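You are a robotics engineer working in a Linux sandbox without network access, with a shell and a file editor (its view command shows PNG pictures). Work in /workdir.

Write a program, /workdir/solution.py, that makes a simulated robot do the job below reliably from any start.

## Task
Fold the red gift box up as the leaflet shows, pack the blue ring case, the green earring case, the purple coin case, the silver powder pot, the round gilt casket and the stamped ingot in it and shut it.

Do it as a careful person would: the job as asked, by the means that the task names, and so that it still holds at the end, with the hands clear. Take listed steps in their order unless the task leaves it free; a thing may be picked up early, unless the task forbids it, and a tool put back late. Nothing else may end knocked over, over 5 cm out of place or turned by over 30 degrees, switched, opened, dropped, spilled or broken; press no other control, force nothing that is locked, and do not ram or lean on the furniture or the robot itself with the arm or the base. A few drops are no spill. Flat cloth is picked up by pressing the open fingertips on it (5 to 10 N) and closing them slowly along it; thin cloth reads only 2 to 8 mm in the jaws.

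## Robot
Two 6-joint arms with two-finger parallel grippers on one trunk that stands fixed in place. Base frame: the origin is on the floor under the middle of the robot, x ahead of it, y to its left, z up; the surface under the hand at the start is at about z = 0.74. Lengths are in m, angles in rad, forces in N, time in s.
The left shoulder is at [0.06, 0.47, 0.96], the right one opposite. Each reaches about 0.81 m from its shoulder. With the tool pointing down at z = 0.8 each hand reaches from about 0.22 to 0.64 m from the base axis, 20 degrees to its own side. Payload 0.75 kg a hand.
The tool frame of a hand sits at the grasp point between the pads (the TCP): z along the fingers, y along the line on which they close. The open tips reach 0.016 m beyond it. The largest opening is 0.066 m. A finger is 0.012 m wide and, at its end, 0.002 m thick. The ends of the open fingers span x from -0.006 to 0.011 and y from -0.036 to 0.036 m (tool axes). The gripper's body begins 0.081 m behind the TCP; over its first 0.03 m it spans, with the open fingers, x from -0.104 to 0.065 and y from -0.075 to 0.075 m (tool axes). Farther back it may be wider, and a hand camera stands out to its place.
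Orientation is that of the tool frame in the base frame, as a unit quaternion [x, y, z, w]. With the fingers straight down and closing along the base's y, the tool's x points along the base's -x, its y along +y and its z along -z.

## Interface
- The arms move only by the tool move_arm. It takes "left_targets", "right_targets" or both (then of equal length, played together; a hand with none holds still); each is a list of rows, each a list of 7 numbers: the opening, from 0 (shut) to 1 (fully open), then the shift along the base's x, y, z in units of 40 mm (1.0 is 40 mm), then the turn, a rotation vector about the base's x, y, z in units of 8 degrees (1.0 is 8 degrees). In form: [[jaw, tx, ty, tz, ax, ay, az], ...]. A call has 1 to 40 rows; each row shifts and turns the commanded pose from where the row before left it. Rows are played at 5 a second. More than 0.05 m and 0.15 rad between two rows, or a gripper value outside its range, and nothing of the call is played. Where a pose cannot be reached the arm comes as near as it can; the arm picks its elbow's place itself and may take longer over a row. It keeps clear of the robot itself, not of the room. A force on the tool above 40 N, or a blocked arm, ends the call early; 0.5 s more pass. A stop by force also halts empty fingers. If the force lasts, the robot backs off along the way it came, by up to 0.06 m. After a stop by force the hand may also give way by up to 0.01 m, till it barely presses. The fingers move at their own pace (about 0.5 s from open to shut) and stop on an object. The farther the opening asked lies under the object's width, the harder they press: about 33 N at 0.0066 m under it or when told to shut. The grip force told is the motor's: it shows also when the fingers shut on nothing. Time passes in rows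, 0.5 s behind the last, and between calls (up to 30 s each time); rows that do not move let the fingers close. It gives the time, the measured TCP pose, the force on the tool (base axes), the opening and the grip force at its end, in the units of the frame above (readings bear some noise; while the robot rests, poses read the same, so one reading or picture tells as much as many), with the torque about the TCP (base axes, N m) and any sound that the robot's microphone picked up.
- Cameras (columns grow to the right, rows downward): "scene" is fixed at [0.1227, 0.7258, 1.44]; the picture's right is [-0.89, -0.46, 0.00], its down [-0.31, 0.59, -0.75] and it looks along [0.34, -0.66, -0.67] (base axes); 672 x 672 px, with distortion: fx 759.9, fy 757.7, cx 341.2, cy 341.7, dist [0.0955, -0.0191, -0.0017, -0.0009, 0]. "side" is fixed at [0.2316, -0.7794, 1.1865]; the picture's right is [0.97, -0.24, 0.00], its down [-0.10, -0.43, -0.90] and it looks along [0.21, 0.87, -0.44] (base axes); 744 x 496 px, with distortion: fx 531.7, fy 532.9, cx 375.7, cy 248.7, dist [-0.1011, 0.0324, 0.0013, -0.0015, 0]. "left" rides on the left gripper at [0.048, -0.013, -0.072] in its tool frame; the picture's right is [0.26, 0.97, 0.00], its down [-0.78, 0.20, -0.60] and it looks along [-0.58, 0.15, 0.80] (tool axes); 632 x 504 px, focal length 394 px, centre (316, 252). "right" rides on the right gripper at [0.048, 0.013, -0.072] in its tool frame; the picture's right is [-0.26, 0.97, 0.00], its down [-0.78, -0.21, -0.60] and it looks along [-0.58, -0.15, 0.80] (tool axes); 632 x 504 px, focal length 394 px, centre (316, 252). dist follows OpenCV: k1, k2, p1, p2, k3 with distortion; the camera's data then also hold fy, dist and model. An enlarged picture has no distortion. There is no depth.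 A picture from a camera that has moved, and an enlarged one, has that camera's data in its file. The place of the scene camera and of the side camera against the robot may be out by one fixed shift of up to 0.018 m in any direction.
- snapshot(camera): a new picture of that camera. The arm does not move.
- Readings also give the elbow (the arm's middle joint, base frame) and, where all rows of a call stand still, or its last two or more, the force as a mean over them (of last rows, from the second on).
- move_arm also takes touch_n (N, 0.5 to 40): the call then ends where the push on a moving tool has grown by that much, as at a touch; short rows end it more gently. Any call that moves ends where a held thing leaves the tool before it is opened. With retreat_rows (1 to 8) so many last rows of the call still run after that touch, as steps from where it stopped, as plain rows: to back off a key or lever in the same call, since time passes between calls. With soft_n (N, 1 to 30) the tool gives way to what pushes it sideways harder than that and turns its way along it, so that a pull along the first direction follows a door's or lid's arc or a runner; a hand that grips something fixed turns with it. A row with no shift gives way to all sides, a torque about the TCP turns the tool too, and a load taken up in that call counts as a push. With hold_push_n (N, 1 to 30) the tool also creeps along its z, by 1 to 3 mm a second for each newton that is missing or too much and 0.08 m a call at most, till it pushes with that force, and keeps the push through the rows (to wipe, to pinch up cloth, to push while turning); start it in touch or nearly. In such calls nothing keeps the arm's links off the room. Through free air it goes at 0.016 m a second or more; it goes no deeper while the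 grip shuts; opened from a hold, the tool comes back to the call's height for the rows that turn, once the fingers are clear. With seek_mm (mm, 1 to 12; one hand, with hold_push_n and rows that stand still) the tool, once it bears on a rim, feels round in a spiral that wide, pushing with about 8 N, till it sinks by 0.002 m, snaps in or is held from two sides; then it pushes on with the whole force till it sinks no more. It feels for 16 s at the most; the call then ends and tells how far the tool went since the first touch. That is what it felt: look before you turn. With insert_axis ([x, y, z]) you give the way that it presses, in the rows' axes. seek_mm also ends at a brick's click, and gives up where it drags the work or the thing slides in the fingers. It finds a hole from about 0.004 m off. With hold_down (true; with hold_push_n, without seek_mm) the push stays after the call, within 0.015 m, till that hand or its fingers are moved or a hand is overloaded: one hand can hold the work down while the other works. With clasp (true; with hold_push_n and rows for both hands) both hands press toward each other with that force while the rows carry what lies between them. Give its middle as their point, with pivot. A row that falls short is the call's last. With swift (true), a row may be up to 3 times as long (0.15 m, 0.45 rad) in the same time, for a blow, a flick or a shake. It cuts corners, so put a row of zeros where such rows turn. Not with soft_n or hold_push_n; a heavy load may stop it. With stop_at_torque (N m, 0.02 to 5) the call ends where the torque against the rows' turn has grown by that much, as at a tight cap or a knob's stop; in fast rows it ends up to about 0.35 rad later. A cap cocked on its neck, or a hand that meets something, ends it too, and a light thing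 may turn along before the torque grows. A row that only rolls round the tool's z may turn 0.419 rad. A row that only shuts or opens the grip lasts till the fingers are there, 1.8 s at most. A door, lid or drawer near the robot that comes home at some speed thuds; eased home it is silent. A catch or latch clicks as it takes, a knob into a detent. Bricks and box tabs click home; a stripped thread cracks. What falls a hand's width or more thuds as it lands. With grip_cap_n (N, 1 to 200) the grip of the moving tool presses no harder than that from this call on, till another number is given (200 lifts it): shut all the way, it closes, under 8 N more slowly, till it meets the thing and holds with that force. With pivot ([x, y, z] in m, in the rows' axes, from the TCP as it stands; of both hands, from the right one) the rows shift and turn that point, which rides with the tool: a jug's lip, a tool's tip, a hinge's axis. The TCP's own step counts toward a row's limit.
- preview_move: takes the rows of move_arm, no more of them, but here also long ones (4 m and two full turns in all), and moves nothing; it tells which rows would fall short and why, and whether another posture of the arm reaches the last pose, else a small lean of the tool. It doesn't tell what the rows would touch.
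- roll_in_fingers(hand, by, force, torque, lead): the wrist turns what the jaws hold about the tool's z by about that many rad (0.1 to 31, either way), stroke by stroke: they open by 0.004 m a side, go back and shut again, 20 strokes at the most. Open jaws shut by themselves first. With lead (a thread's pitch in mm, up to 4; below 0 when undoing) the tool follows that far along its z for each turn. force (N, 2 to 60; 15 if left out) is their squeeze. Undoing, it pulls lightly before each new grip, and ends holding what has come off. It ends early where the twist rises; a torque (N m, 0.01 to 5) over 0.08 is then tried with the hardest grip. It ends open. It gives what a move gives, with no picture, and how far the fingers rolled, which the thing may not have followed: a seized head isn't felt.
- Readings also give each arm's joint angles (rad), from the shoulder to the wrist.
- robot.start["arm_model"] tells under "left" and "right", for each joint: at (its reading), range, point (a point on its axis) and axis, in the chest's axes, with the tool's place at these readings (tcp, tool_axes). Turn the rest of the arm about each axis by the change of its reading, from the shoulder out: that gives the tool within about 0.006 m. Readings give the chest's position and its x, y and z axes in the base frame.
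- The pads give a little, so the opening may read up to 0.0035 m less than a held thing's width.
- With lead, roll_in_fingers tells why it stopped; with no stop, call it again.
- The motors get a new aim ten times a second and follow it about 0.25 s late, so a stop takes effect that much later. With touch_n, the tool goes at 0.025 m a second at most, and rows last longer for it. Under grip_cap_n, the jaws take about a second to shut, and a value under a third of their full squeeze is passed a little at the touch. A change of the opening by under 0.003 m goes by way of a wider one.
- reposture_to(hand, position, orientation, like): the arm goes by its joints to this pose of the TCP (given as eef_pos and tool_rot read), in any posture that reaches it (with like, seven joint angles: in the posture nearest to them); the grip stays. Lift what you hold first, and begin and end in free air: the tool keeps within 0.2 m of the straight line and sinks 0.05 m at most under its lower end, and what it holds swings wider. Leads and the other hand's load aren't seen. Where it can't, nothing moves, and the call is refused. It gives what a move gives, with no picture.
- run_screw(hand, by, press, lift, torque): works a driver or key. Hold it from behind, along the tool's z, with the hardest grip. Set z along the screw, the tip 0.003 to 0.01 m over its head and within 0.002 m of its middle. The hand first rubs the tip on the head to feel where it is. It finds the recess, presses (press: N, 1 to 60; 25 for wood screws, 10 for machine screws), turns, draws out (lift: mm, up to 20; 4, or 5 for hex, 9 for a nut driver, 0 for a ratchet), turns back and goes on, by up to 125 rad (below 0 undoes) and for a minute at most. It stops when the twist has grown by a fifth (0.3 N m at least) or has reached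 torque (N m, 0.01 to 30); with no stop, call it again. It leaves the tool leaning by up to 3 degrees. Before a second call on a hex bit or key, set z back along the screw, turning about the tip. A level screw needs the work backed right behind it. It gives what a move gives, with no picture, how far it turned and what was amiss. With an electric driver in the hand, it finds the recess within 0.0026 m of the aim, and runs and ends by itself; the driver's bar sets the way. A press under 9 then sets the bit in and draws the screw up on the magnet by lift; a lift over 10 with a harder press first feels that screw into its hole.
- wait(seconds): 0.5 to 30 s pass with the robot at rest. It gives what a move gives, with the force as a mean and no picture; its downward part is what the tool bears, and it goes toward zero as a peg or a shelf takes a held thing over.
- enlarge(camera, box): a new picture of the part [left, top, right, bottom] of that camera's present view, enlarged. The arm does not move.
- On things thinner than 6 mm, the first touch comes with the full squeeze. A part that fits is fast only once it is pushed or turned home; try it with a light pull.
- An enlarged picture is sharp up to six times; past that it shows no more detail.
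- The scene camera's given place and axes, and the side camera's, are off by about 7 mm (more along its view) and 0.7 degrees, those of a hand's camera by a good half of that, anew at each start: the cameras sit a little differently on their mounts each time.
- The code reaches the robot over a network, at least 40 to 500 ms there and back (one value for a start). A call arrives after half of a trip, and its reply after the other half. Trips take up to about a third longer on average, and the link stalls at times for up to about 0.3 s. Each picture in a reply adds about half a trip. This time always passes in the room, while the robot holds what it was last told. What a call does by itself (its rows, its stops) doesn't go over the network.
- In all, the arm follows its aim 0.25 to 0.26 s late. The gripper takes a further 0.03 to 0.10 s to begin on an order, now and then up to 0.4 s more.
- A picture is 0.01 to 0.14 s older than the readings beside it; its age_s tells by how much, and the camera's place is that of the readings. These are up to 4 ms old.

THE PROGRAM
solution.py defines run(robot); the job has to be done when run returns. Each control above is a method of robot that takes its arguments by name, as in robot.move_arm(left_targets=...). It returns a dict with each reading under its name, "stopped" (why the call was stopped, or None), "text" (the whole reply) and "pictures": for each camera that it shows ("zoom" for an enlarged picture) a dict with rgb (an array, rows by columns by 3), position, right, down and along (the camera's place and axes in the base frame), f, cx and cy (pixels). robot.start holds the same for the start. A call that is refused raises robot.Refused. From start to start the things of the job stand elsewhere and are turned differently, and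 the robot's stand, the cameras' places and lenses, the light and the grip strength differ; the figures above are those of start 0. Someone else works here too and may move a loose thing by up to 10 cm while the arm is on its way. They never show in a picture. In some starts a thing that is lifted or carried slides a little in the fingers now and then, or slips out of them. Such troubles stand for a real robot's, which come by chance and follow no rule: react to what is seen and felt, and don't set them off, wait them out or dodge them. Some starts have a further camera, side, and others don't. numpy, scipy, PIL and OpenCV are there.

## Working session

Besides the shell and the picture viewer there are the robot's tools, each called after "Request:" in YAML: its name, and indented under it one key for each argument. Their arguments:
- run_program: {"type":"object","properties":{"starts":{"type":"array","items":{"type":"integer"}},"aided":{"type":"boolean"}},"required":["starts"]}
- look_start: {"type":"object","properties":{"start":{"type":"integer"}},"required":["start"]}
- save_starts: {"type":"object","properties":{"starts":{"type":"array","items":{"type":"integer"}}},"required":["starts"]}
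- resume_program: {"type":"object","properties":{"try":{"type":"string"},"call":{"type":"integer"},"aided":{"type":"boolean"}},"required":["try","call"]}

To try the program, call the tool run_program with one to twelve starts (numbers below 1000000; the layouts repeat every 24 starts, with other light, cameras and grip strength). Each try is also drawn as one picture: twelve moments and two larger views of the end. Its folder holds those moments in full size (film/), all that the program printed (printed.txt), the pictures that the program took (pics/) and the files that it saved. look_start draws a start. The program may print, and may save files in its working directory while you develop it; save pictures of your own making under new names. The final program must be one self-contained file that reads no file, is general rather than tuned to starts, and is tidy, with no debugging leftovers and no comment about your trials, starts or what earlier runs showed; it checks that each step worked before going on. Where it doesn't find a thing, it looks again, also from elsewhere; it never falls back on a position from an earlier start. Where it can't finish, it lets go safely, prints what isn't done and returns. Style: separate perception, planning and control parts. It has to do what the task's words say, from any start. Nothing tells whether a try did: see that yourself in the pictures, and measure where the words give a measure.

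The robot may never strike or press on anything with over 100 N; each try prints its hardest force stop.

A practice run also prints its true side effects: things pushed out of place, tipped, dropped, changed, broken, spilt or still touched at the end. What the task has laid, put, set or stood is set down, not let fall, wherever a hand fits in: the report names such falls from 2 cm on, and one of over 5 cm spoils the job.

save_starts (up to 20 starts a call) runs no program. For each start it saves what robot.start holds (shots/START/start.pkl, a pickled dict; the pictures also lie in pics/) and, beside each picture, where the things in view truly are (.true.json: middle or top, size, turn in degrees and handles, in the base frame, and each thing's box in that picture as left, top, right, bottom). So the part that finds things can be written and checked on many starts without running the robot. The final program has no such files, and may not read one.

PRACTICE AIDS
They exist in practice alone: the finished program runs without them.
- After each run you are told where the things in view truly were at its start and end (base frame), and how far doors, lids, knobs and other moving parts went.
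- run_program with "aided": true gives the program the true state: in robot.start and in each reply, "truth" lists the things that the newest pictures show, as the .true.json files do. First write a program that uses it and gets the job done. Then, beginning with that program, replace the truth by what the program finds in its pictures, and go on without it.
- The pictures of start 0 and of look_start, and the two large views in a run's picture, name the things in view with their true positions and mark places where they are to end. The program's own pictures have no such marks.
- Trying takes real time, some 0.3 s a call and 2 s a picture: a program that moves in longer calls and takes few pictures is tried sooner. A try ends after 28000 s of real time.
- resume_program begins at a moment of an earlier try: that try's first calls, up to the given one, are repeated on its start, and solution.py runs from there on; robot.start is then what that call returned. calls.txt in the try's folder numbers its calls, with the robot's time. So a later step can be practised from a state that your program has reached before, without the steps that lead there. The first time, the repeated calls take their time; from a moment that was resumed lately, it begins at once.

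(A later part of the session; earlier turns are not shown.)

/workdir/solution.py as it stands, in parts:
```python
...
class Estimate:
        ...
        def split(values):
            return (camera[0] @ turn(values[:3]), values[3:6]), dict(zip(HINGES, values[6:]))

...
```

```bash
cd /workdir && cmp solution.py sol_032.py && echo same && python3 fin_mosaic.py 032 52,53,54,55,56,57,58,59,60,61,62,63 -3 tmp/packed.png && python3 fin_mosaic.py 032 52,53,54,55,56,57,58,59,60,61,62,63 -1 tmp/shut.png; cat fin_mosaic.py; ls | head -100
```

```text
same
import sys,glob,cv2,numpy as np
run=sys.argv[1]; ks=sys.argv[2].split(','); idx=int(sys.argv[3]); tiles=[]
for k in ks:
    f=sorted(glob.glob(f'runs/{run}_start{k}/pics/*.png'))[idx]; im=cv2.resize(cv2.imread(f),(420,335)); cv2.putText(im,k+' '+f.split('/')[-1],(5,20),0,0.6,(255,255,0),2); tiles.append(im)
while len(tiles)%4: tiles.append(tiles[0]*0)
cv2.imwrite(sys.argv[4],np.vstack([np.hstack(tiles[i:i+4]) for i in range(0,len(tiles),4)]))
b.sh
bt.sh
cal1.py
cal2.py
cal3.py
cal4.py
cal5.py
ch.py
dry.py
dry2.py
e1.py
e10.py
e11.py
e12.py
e13.py
e14.py
e15.py
e16.py
e17.py
e2.py
e3.py
e4.py
e5.py
e6.py
e7.py
e8.py
e9.py
exlib.py
fin
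fin_024
fin_025
fin_026
fin_027
fin_028
fin_030pre
fin_031
fin_mosaic.py
fitarm.py
fitfr.py
fitk.py
fitk2.py
fr.sh
kin.py
l.sh
last.sh
lay.py
lg.sh
lg2.sh
lib.py
mk.sh
mz.py
pics
reach.py
rp.py
runs
shots
sol_031.py
sol_032.py
solution.py
sq.py
src
src_015
src_019
src_020
st.py
start0
t1.py
tmp
tq.py
ts.py
util.py
x24.py
x25.py
x26.py
x27.py
x28.py
x29.py
x30.py
```

View /workdir/tmp/packed.png

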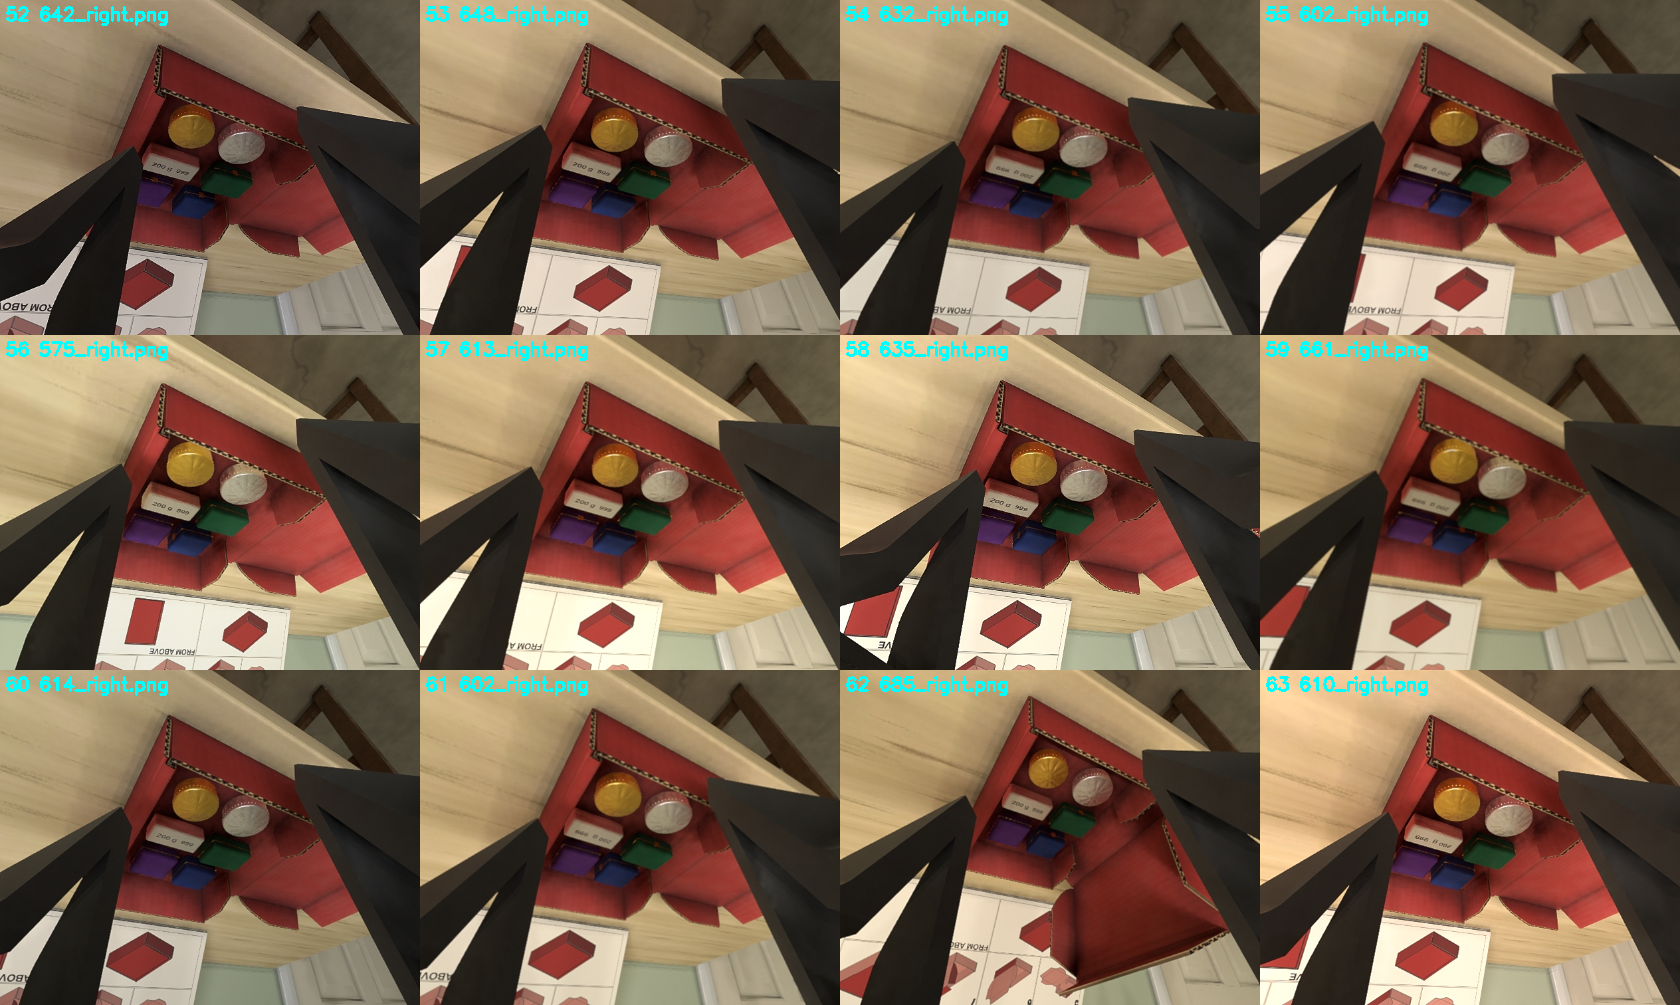

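View /workdir/tmp/shut.png

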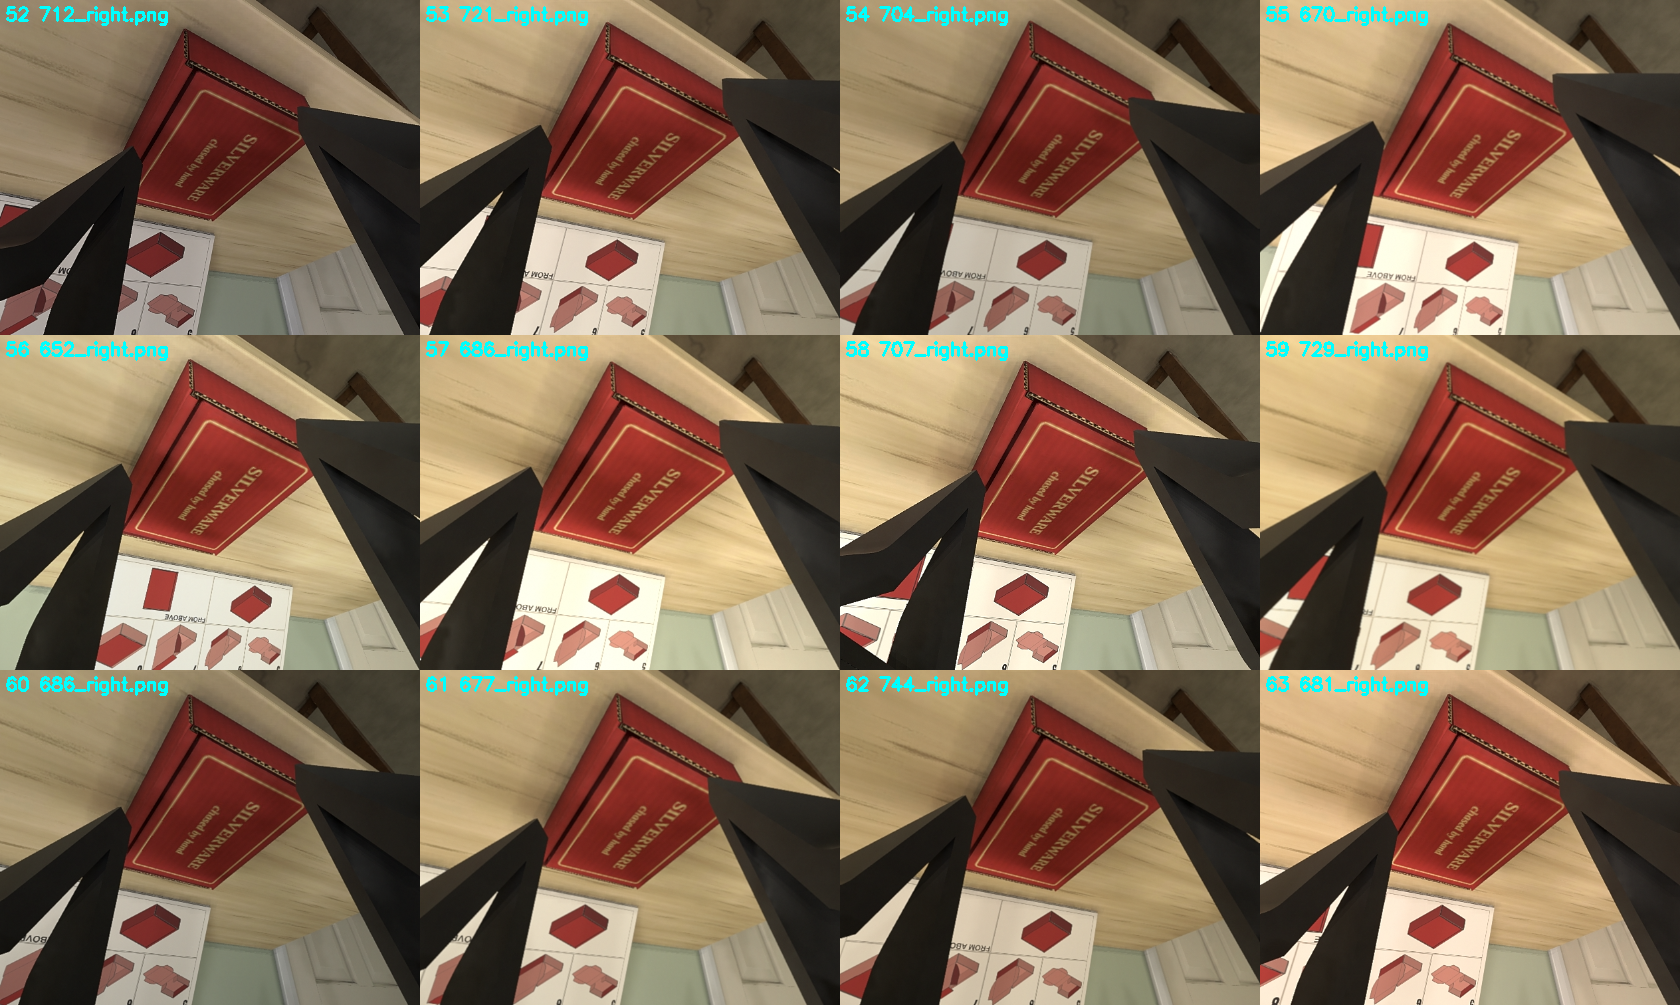

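```bash
cd /workdir && for k in 52 53 54 55 56 57 58 59 60 61 62 63; do d=runs/032_start$k; echo "== $k: calls $(wc -l < $d/calls.txt), pics $(ls $d/pics/*.png | wc -l), last: $(tail -1 $d/calls.txt | cut -c1-100)"; cat $d/printed.txt | cut -c1-300 | head -20; done; ls runs/032_start61
```

```text
== 52: calls 655, pics 112, last: 655 1356.9 s move_arm
The box is folded, packed and shut.
== 53: calls 663, pics 118, last: 663 1498.7 s move_arm
The box is folded, packed and shut.
== 54: calls 647, pics 111, last: 647 1369.5 s move_arm
The box is folded, packed and shut.
== 55: calls 615, pics 110, last: 615 1312.3 s move_arm
The box is folded, packed and shut.
== 56: calls 595, pics 108, last: 595 1321.3 s move_arm
The box is folded, packed and shut.
== 57: calls 630, pics 112, last: 630 1348.4 s move_arm
The box is folded, packed and shut.
== 58: calls 650, pics 116, last: 650 1399.3 s move_arm
The box is folded, packed and shut.
== 59: calls 672, pics 117, last: 672 1380.0 s move_arm
The box is folded, packed and shut.
== 60: calls 628, pics 109, last: 628 1561.8 s move_arm
The box is folded, packed and shut.
== 61: calls 620, pics 107, last: 620 1522.6 s move_arm
The box is folded, packed and shut.
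== 62: calls 686, pics 112, last: 686 1502.9 s move_arm
The box is folded, packed and shut.
== 63: calls 626, pics 109, last: 626 1308.2 s move_arm
The box is folded, packed and shut.
calls.txt
film
film.png
pics
printed.txt
solution.py
```

```bash
cd /workdir && ls runs/032_start62/pics/*.png | tail -8; sed -n '560,690p' runs/032_start62/calls.txt | awk '{printf "%s %s %s | ", $1,$2,$4} END{print ""}'; python3 - <<'E'
import glob,cv2,numpy as np
fs=sorted(glob.glob('runs/032_start62/pics/*.png'))[-8:]
t=[]
for f in fs:
    im=cv2.resize(cv2.imread(f),(420,335)); cv2.putText(im,f.split('/')[-1],(5,20),0,0.6,(255,255,0),2); t.append(im)
cv2.imwrite('tmp/s62.png',np.vstack([np.hstack(t[:4]),np.hstack(t[4:])]))
E
grep -n "def " solution.py | sed -n '1,200p' | tail -90
```

```text
runs/032_start62/pics/600_right.png
runs/032_start62/pics/603_right.png
runs/032_start62/pics/611_right.png
runs/032_start62/pics/614_right.png
runs/032_start62/pics/619_left.png
runs/032_start62/pics/685_right.png
runs/032_start62/pics/688_right.png
runs/032_start62/pics/744_right.png
560 1277.4 move_arm | 561 1278.3 move_arm | 562 1280.7 move_arm | 563 1280.9 snapshot | 564 1285.3 move_arm | 565 1289.7 move_arm | 566 1293.6 move_arm | 567 1295.8 move_arm | 568 1301.0 move_arm | 569 1302.9 move_arm | 570 1304.3 move_arm | 571 1305.7 move_arm | 572 1307.0 move_arm | 573 1308.4 move_arm | 574 1309.7 move_arm | 575 1311.0 move_arm | 576 1312.4 move_arm | 577 1313.7 move_arm | 578 1315.2 move_arm | 579 1316.5 move_arm | 580 1317.9 move_arm | 581 1319.3 move_arm | 582 1320.7 move_arm | 583 1321.7 move_arm | 584 1323.3 move_arm | 585 1324.5 move_arm | 586 1325.6 move_arm | 587 1326.8 move_arm | 588 1328.4 move_arm | 589 1329.6 move_arm | 590 1331.0 move_arm | 591 1332.0 move_arm | 592 1333.7 move_arm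 | 593 1336.3 move_arm | 594 1337.4 move_arm | 595 1338.5 move_arm | 596 1339.5 move_arm | 597 1340.4 move_arm | 598 1341.4 move_arm | 599 1344.5 move_arm | 600 1346.5 move_arm | 601 1347.7 move_arm | 602 1348.8 move_arm | 603 1350.5 move_arm | 604 1352.1 move_arm | 605 1353.8 move_arm | 606 1355.4 move_arm | 607 1357.0 move_arm | 608 1358.5 move_arm | 609 1359.6 move_arm | 610 1360.6 move_arm | 611 1361.5 move_arm | 612 1362.6 move_arm | 613 1363.8 move_arm | 614 1364.9 move_arm | 615 1366.1 move_arm | 616 1367.4 move_arm | 617 1368.8 move_arm | 618 1369.8 move_arm | 619 1371.0 move_arm | 620 1372.0 move_arm | 621 1375.0 move_arm | 622 1378.1 move_arm | 623 1382.3 move_arm | 624 1383.3 reposture_to | 625 1384.3 reposture_to | 626 1387.9 move_arm | 627 1388.1 snapshot | 628 1396.8 move_arm | 629 1401.1 move_arm | 630 1401.3 snapshot | 631 1408.0 move_arm | 632 1409.2 move_arm | 633 1410.2 move_arm | 634 1415.2 move_arm | 635 1417.4 move_arm | 636 1418.8 move_arm | 637 1420.1 move_arm | 638 1421.5 move_arm | 639 1422.7 move_arm | 640 1423.8 move_arm | 641 1424.9 move_arm | 642 1426.1 move_arm | 643 1427.5 move_arm | 644 1428.4 move_arm | 645 1429.5 move_arm | 646 1430.4 move_arm | 647 1431.3 move_arm | 648 1433.1 move_arm | 649 1435.6 move_arm | 650 1436.8 move_arm | 651 1437.9 move_arm | 652 1438.9 move_arm | 653 1442.0 move_arm | 654 1444.4 move_arm | 655 1445.6 move_arm | 656 1446.8 move_arm | 657 1448.5 move_arm | 658 1450.2 move_arm | 659 1451.8 move_arm | 660 1453.6 move_arm | 661 1455.2 move_arm | 662 1457.0 move_arm | 663 1458.2 move_arm | 664 1459.6 move_arm | 665 1460.6 move_arm | 666 1461.8 move_arm | 667 1463.3 move_arm | 668 1464.8 move_arm | 669 1466.7 move_arm | 670 1468.3 move_arm | 671 1470.0 move_arm | 672 1471.1 move_arm | 673 1472.3 move_arm | 674 1473.6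 move_arm | 675 1474.7 move_arm | 676 1476.5 move_arm | 677 1477.7 move_arm | 678 1478.7 move_arm | 679 1479.6 move_arm | 680 1483.8 move_arm | 681 1486.7 move_arm | 682 1489.8 move_arm | 683 1493.6 move_arm | 684 1497.2 move_arm | 685 1497.4 snapshot | 686 1502.9 move_arm | 
1036:    def lookout(self):
1040:    def settle(self, tips, inset, gap, tilt):
1045:def choose_grip(est, name, poses, hands=tuple(SIDE), least=0):
1055:def choose_hold(est, hand, at, least, height=0.0):
1065:def crease_poses(grip):
1070:def flap_reach(width, angle):
1075:def prised(width, rest, inset, level, tilt):
1085:def wrap_gap(width, inset, angle, tilt):
1094:def ear_pose(est, name, angle, flip, lean, back=0.0):
1103:def choose_ear_turn(est, hand, name, start, end):
1108:        def pose(angle, back=0.0):
1119:def choose_drag(est, hand, spot, end):
1133:def between(keys, stride):
1142:def by_outer_finger(y, z, gap, tilt, outside=-1):
1148:def over_front(y, z, tilt):
1153:def clamping(front, top, beyond):
1159:def lid_point(back, lid, along, flap=0, down=0):
1165:def under_lid(back, lid, along, gap=WIDE):
1170:def on_lid(lid, gap, tilt):
1175:def round_corner(lid, flap):
1209:def onto_flap(flap):
1215:def lid_lift_pose(grip, flap, angle, top, back=0.0):
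1232:    def pose(self, lift=0.0):
1236:    def lookout(self):
1244:def in_box_frame(est, points):
1248:def lies_in_box(est, at):
1252:def floor_under(est, at):
1260:def standing_card(est):
1266:def carried(est, place):
1272:def obstacles(est, table, name):
1283:def fouls(hold, points):
1294:    def __init__(self, est, table, item, wrists):
1299:    def cost(self, hand, hold, wrist):
1312:    def picks(self, hand, lean, longest):
1319:    def plan(self, targets, closings, most_lean, longest):
1334:    def into_box(self):
1342:    def aside(self, margin):
1356:def work_margin(table, route):
1383:    def __init__(self, name, est, reply):
1395:    def read(self, reply):
1403:    def pose(self):
1406:    def aimed(self):
1409:    def miss(self):
1412:    def posture(self, tips, axes):
1418:    def play(self, postures, gap=None, push=None, at=None):
1435:    def stay(self, rows, **how):
1438:    def path(self, poses, **how):
1441:    def line(self, tips, axes=None, speed=0.1, rows=None, **how):
1447:    def shift(self, offset, **how):
1450:    def glide(self, tips, axes, bend=lambda place: place, **how):
1461:    def travel(self, tips, axes, gap=None):
1463:        def raised(place, turned):
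1471:    def feel(self, before, most):
1481:    def relax(self):
1489:    def __init__(self, robot, est):
1495:    def read(self, reply):
1502:    def rows(steps):
1516:    def move(self, steps, learn=False, **options):
1549:    def go(self, steps, **options):
1554:    def follow(self, hand, poses, gaps, most, chunk=2, exact=False, backing=None):
1573:    def repose(self, hand, pose):
1584:    def park(self, *hands):
1594:    def picture(self, hand):
1602:    def sight(self, hand):
1608:def recognise(est, hand, view, options=None):
1616:def locate(arms, hand, options=None, point=(0, 20, 0), here=True):
1635:def any_angle(hinge):
1639:def hold_down(arms, hand, at, tilt, force, height=0.0, lean=NO_PUSH):
1649:def let_go(arms, *hands):
1655:def slide(arms, to):
1678:def carry(arms, to):
1701:def bring(arms, station, leeway=1.0):
1715:def land(arms, grip, inset, gap, tilt):
1723:def leave(arms, grip, inset):
1739:def prise(arms, grip, rest, trim):
1768:def wrap(arms, grip, rest, goal):
1790:def rest_of(est, name):
1794:def crease(arms, name, station, enough, goal=0):
1829:def fold_ear(arms, hand, name):
1859:def sweep(hand, grip, keys, stride):
1864:def trace(arms, grip, keys, stride, most, jaws=None, **how):
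1870:def face_front(arms, options=None):
1877:def front_grip(est, keys):
1881:def top_is_bent(est):
1885:def bend_top(arms):
1910:def squeeze_front(arms, grip):
1914:    def upright(tilt):
1929:def roll_inner_wall(arms):
1945:def front_stands(arms):
1963:def seat_tabs(arms):
```

View /workdir/tmp/s62.png

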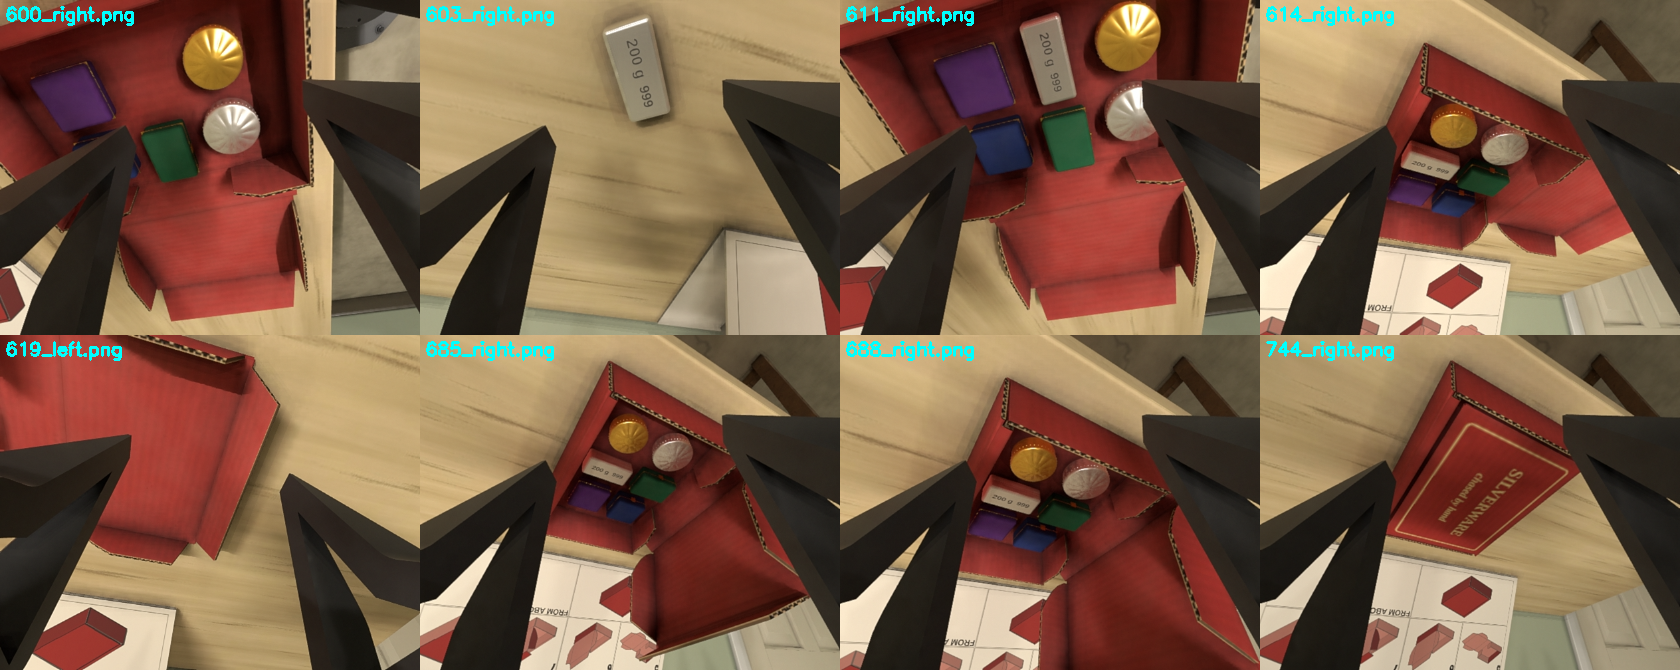

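View /workdir/runs/032_start62/film.png

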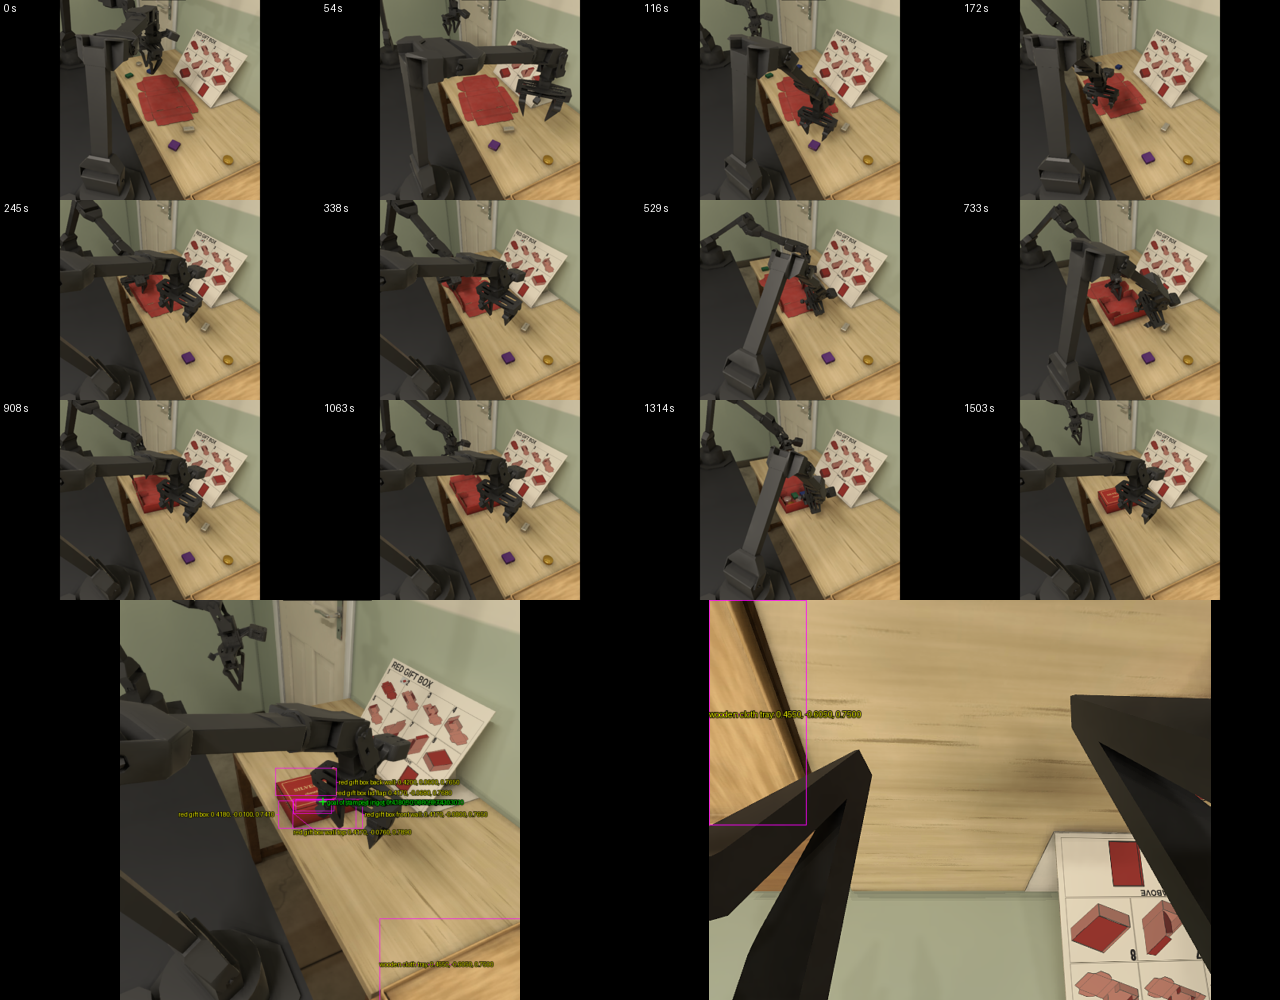

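```bash
cd /workdir && python3 - <<'E'
import glob,cv2,numpy as np
for tag,ks in (('a',range(52,58)),('b',range(58,64))):
    rows=[]
    for k in ks:
        fs=sorted(glob.glob(f'runs/032_start{k}/pics/*.png'))[-24:]
        t=[]
        for f in fs:
            im=cv2.resize(cv2.imread(f),(158,126),interpolation=cv2.INTER_AREA); cv2.putText(im,f'{k} '+f.split('/')[-1][:5],(3,12),0,0.4,(255,255,0),1); t.append(im)
        rows+= [np.hstack(t[:12]),np.hstack(t[12:]),np.full((4,158*12,3),255,np.uint8)]
    cv2.imwrite(f'tmp/pk_{tag}.png',np.vstack(rows))
E
python3 -m py_compile solution.py && echo compiles; grep -n -i -E "truth|open\(|imwrite|pickle|np\.load|np\.save|debug|trial|start [0-9]|earlier run|TODO" solution.py; grep -n "print(" solution.py; grep -n -E "^(import|from) " solution.py; sed -n '2060,2365p' solution.py
```

```text
compiles
300:def footprint(kind, yaw, margin=0.0):
309:    return np.linalg.norm(footprint(kind, 0)[0])
807:            lid = footprint(kind, yaw, -1.0)
1277:            corners = other.at + footprint(ITEMS[other.name], other.yaw)
2363:            print(f'Stopped: {trouble}. Not done:', '; '.join(what for what, _ in steps[done:]))
2365:    print('The box is folded, packed and shut.')
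8:import re
9:from collections import namedtuple
10:from contextlib import suppress
11:from functools import partial
12:from itertools import product
14:import cv2
15:import numpy as np
16:from scipy.spatial.transform import Rotation
    est, left, right = arms.est, arms.left, arms.right
    locate(arms, right, here=False)
    hold_down(arms, right, (0, -64), 48, 12, 48.5)
    if est.angles['back'] < 12:
        lift_lid(arms)
    sprung = est.angles['back'] + est.angles['lid'] > 60
    ways, flap = (LID_HIGH, 35) if sprung else (LID_LOW, min(est.angles['flap'], 58))
    grip = choose_grip(est, 'lid', lambda g: [g.key(*key) for key in sum(ways, BACKSTOP)], ['left'])
    if push_lid_over(arms, grip, *ways):
        tuck_flap(arms, grip, onto_flap(flap))
    for hand in (left, right):
        hand.relax()
    arms.move({left: left.stay(1, push=NO_PUSH) + left.shift(est.way(0, 0.09, 0.06), speed=0.06)})
    arms.move({right: right.stay(1, push=NO_PUSH) + right.shift(UP * 0.012, speed=0.03)
               + right.shift(est.way(0, -0.05, 0.09), speed=0.07)})
    est.expect('back', 90, 40)
    arms.park()


def press_lid(arms):
    """Presses a lid that is tucked in but stands proud down until it lies level."""
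    hand = arms.right
    grip, tilt = choose_hold(arms.est, hand.name, (0, -37), 20, 47)
    arms.go({hand: hand.travel(*grip.pose(0, 0, tilt, 35), gap=0)}, grip_cap_n=30)
    if arms.follow(hand, [grip.pose(0, 0, tilt, lift) for lift in np.linspace(30, -0.5, 8)], 0, 12, exact=True):
        arms.move({hand: hand.stay(SETTING)})
    let_go(arms, hand)


def lid_gape(arms):
    """Looks by how many degrees the lid stands open."""
    est = arms.est
    est.disturb(0.005, 2)
    for hinge in ('back', 'lid', 'flap'):
        est.expect(hinge, 52, 35)
    options = [{'back': back, 'lid': lid, 'flap': 55} for back in (0, 20, 36, 52, 70) for lid in (0, 20, 36, 52)]
    options += [{'back': 52, 'lid': 52, 'flap': 35}] + [{'back': 87, 'lid': lid, 'flap': 87} for lid in (72, 79, 86, 93)]
    locate(arms, arms.right, options, (0, 0, 50), here=False)
    arms.park()
    return 180 - est.angles['back'] - est.angles['lid']


# ---- Moving the things

def wrists(arms):
    return {name: hand.goal[5] for name, hand in arms.hands.items()}


def approach(arms, table, name, choose, fresh):
    """Brings a hand over a thing and takes a close look. Gives the transfer that choose(mover) plans, or None.

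    A fresh sighting is kept if the thing cannot be made out from the angle at which it is to be gripped.
    """
    hand = None
    for _ in range(5):
        item = table.items[name]
        transfer = choose(Mover(arms.est, table, item, wrists(arms)))
        if transfer is None:
            return None
        if hand is arms.hands[transfer.hand]:
            (tips, axes), (wanted, turned) = hand.aimed(), transfer.pick.lookout()
            if np.linalg.norm(tips - wanted) < 0.015 and np.linalg.norm(rotvec(axes @ turned.T)) < 0.3:
                return transfer
        hand = arms.hands[transfer.hand]
        arms.park(arms.left if hand is arms.right else arms.right)
        arms.go({hand: hand.travel(*transfer.pick.lookout(), gap=WIDE)}, grip_cap_n=25)
        seen = arms.sight(hand).find(name, item.at, (0.06, 0.06), transfer.pick.place[2], 0.55, name in table.fallen)
        if seen is None and not fresh:
            break
        table.items[name] = seen or item
    del table.items[name]
    return None


def shift_thing(arms, table, name, transfer):
    """Picks a thing up, carries it and sets it down. Tells whether it has got there in the fingers."""
    est, hand, pick, put = arms.est, arms.hands[transfer.hand], transfer.pick, transfer.put

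    def holds():
        return 0.6 * pick.span < hand.opening < pick.span + 4

    def over(hold):
        return carried(est, hold.place), hold.pose()[1]

    del table.items[name]
    arms.go({hand: hand.line(*pick.pose(0.032), gap=pick.gap)})
    arrived = arms.move({hand: hand.line(*pick.pose(), speed=0.07) + hand.stay(5, gap=0)}) and holds()
    if arrived:
        arms.move({hand: hand.line(*over(pick), speed=0.08)})
        arrived = holds() and arms.move({hand: hand.glide(*over(put), partial(carried, est)) + hand.stay(1)
                                         + hand.line(*put.pose(0.03)) + hand.stay(1)}, learn=True) and holds()
        if arrived:
            arms.move({hand: hand.line(*put.pose(), speed=0.04, push=-UP * 3)})
            arrived = holds() and hand.pose()[0][2] < put.pose(0.012)[0][2]
        if not arrived and hand.opening > 8:
            arms.move({hand: hand.line(carried(est, hand.aimed()[0]), push=NO_PUSH)
                       + hand.glide(*over(pick), partial(carried, est))})
            arms.move({hand: hand.line(*pick.pose(), speed=0.04, push=-UP * 3)})
        if hand.opening <= 8:
            table.fallen.add(name)
    hand.relax()
    arms.move({hand: hand.stay(3, gap=min(WIDE, max(hand.opening, pick.span) + 8), push=NO_PUSH)
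               + hand.shift(-hand.aimed()[1][:, 2] * 0.06)})
    if arrived:
        yaw = np.radians(put.closing + (90 if put.span == ITEMS[name].width else 0))
        table.items[name] = Sighting(name, put.place[:2], yaw, 1.0)
    return arrived


# ======================================================================================================================
# The job
# ======================================================================================================================

class Job:
    WING, FLAP = (90, 164), (56, 110)

    def __init__(self, robot):
        self.robot, self.est, self.table = robot, Estimate(), Table()
        self.arms = Arms(robot, self.est)
        self.stations = {}

    def steps(self):
        return [('find the blank and the things', self.survey),
                ('fold the side walls up', self.fold_sides),
                ('fold the ears in', self.fold_ears),
                ('fold the front wall and lock its tabs', self.fold_front),
                ("fold the lid's wings and flap", self.fold_lid),
                *((f'pack the {name}', partial(self.pack, name)) for name in ITEMS),
                ('shut the lid', self.shut)]

    def find_blank(self, views):
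        shots = [(view, view.camera) for view in views]
        self.est.x[Estimate.BOX] = find_box(shots, {}, np.array([0.47, 0.0]), 0.3, np.radians(np.arange(-180, 180, 3)))

    def survey(self):
        """Finds the blank, calibrates both arms on it, and maps the table."""
        arms, est = self.arms, self.est
        self.find_blank(map(View, self.robot.start['pictures'].values()))
        for hand in arms.hands.values():
            arms.repose(hand, home_pose(hand.name))
        points, seen = {arms.left: (0, 180), arms.right: (0, -70)}, []
        for place in BOX_VIEWS * 3:
            arms.go({hand: hand.glide(*box_view(est, hand.name, est.at(*point), *place), gap=WIDE)
                     for hand, point in points.items()})
            views = {hand: arms.picture(hand) for hand in points}
            found = [est.see_box(hand.name, hand.q, view) for hand, view in views.items()]
            if not any(found):
                self.find_blank([*views.values(), View(self.robot.snapshot(camera='scene')['pictures']['scene'])])
                est.disturb(0.02, 4)
            seen += [(hand.name, hand.q, view) for hand, view in views.items()]
            if min(est.box_seen.values()) >= len(BOX_VIEWS):
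                break
        else:
            raise Failed('the blank cannot be made out')
        for name, q, view in seen:
            self.table.take(TableView(view, est.camera(name, q)), ())
        self.search(ITEMS, 3)
        self.stations = plan_stations(self.table.edge)

    def search(self, names, least=1):
        """Looks over the table afresh, from one place after another, until these things are found."""
        arms, table = self.arms, self.table
        table.items = {name: item for name, item in table.items.items() if name not in names}
        for count, place in enumerate(TABLE_VIEWS):
            if count >= least and all(name in table.items for name in names):
                break
            arms.go({hand: hand.travel(*table_view(name, *place), gap=WIDE) for name, hand in arms.hands.items()})
            for hand in arms.hands.values():
                table.take(arms.sight(hand), names)
        arms.park()

    def find_again(self, name, places):
        """Looks for a thing at these places, and then all over the table."""
        arms = self.arms
        for place, roll in product(places, (-55, 55)):
            hand = arms.left if place[1] > 0 else arms.right
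            arms.park(arms.right if hand is arms.left else arms.left)
            arms.go({hand: hand.travel(*thing_view(self.est, hand.name, place, roll), gap=WIDE)})
            self.table.take(arms.sight(hand), [name])
            if name in self.table.items:
                return
        self.search([name])
        if name not in self.table.items:
            raise Failed(f'the {name} is not to be found')

    def move_thing(self, name, choose):
        """Moves a thing as choose(mover) plans it, over and again if it is lost. Tells whether there was a plan."""
        places = [self.est.box[:2]]
        for _ in range(6):
            lost = name not in self.table.items
            if lost:
                self.find_again(name, places)
            places = [self.table.items[name].at]
            transfer = approach(self.arms, self.table, name, choose, lost)
            if transfer:
                if shift_thing(self.arms, self.table, name, transfer):
                    return True
                places.append(transfer.put.place[:2])
            elif name in self.table.items:
                return False
        raise Failed(f'the {name} cannot be got hold of')

    def set_aside(self, name, margin):
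        return self.move_thing(name, lambda mover: mover.aside(margin))

    def clear(self, *stations):
        """Moves the things that lie where card or fingers will come on the way through these stations."""
        margin = work_margin(self.table, [self.est.box] + [self.stations[name].pose for name in stations])
        for name, item in list(self.table.items.items()):
            if margin[self.table.cells(item.at[None])] < radius(ITEMS[name]) + 0.015:
                self.set_aside(name, margin)
        self.arms.park()

    def fold_sides(self):
        self.clear(*self.stations)
        locate(self.arms, self.arms.left, here=False)
        for name in ('side-', 'side+'):
            crease(self.arms, name, self.stations[name], 86, 154)

    def fold_ears(self):
        arms = self.arms
        for end, station, hand, holder, spot, tilt in (('back', 'back ears', arms.left, arms.right, (25, -150), 28),
                                                       ('front', 'front', arms.right, arms.left, (25, 200), 24)):
            bring(arms, self.stations[station])
            hold_down(arms, holder, spot, tilt, 14)
            for side in '-+':
                fold_ear(arms, hand, f'{end} ear{side}')
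            let_go(arms, holder)
            arms.park()

    def fold_front(self):
        self.search(ITEMS, 2)
        self.clear('front', 'wing-', 'lid')
        fold_front(self.arms, self.stations['front'])

    def fold_lid(self):
        crease(self.arms, 'wing-', self.stations['wing-'], *self.WING)
        crease(self.arms, 'wing+', self.stations['lid'], *self.WING)
        crease(self.arms, 'flap', self.stations['lid'], *self.FLAP)
        bring(self.arms, self.stations['lid'])
        for hand in self.arms.hands.values():
            locate(self.arms, hand, here=False)
            self.arms.park()

    def pack(self, name):
        """Packs one thing, by way of a nearer spot if it lies too far off to be picked up nearly upright."""
        arms, est = self.arms, self.est
        for _ in range(4):
            if self.move_thing(name, Mover.into_box):
                hand = min(arms.hands.values(), key=lambda h: np.linalg.norm(h.pose()[0] - est.at(0, 0)))
                arms.go({hand: hand.shift(UP * 0.03, gap=WIDE) + hand.stay(2)})
                sight = arms.sight(hand)
                if sight.cover(name, self.table.items[name].at, TABLE + THICK / 1000) > 0.6:
                    recognise(est, hand, sight.view)
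                    return
                del self.table.items[name]
            elif lies_in_box(est, self.table.items[name].at):
                return
            elif not self.set_aside(name, work_margin(self.table, [est.box, est.box])):
                break
        raise Failed(f'the {name} cannot be brought into the box')

    def shut(self):
        arms = self.arms
        arms.park()
        gape = 180 - self.est.angles['back'] - self.est.angles['lid']
        for _ in range(5):
            (press_lid if gape < 12 else shut_lid)(arms)
            gape = lid_gape(arms)
            if gape < 2.5:
                return
        if gape > 5:
            raise Failed('the lid does not stay shut')

    def attempt(self, step, afresh=False):
        """Runs a step, if need be after a fresh look at the box. Gives what went wrong, or None."""
        try:
            if afresh:
                self.est.disturb(0.008, 3)
                locate(self.arms, self.arms.left, here=False)
                self.arms.park()
            step()
        except (Failed, self.robot.Refused) as trouble:
            self.withdraw()
            return str(trouble)
        return None

    def withdraw(self):
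        """Lets go of everything and takes the hands away."""
        for hand in self.arms.hands.values():
            with suppress(Failed, self.robot.Refused):
                hand.relax()
                self.arms.move({hand: hand.shift(UP * 0.002, push=NO_PUSH) + hand.stay(3, gap=min(WIDE, hand.opening + 12))
                                + hand.shift(-hand.aimed()[1][:, 2] * 0.05)})
                self.arms.park(hand)


def run(robot):
    job = Job(robot)
    steps = job.steps()
    for done, (_, step) in enumerate(steps):
        trouble = job.attempt(step) and job.attempt(step, afresh=done > 0)
        if trouble:
            print(f'Stopped: {trouble}. Not done:', '; '.join(what for what, _ in steps[done:]))
            return
    print('The box is folded, packed and shut.')
```

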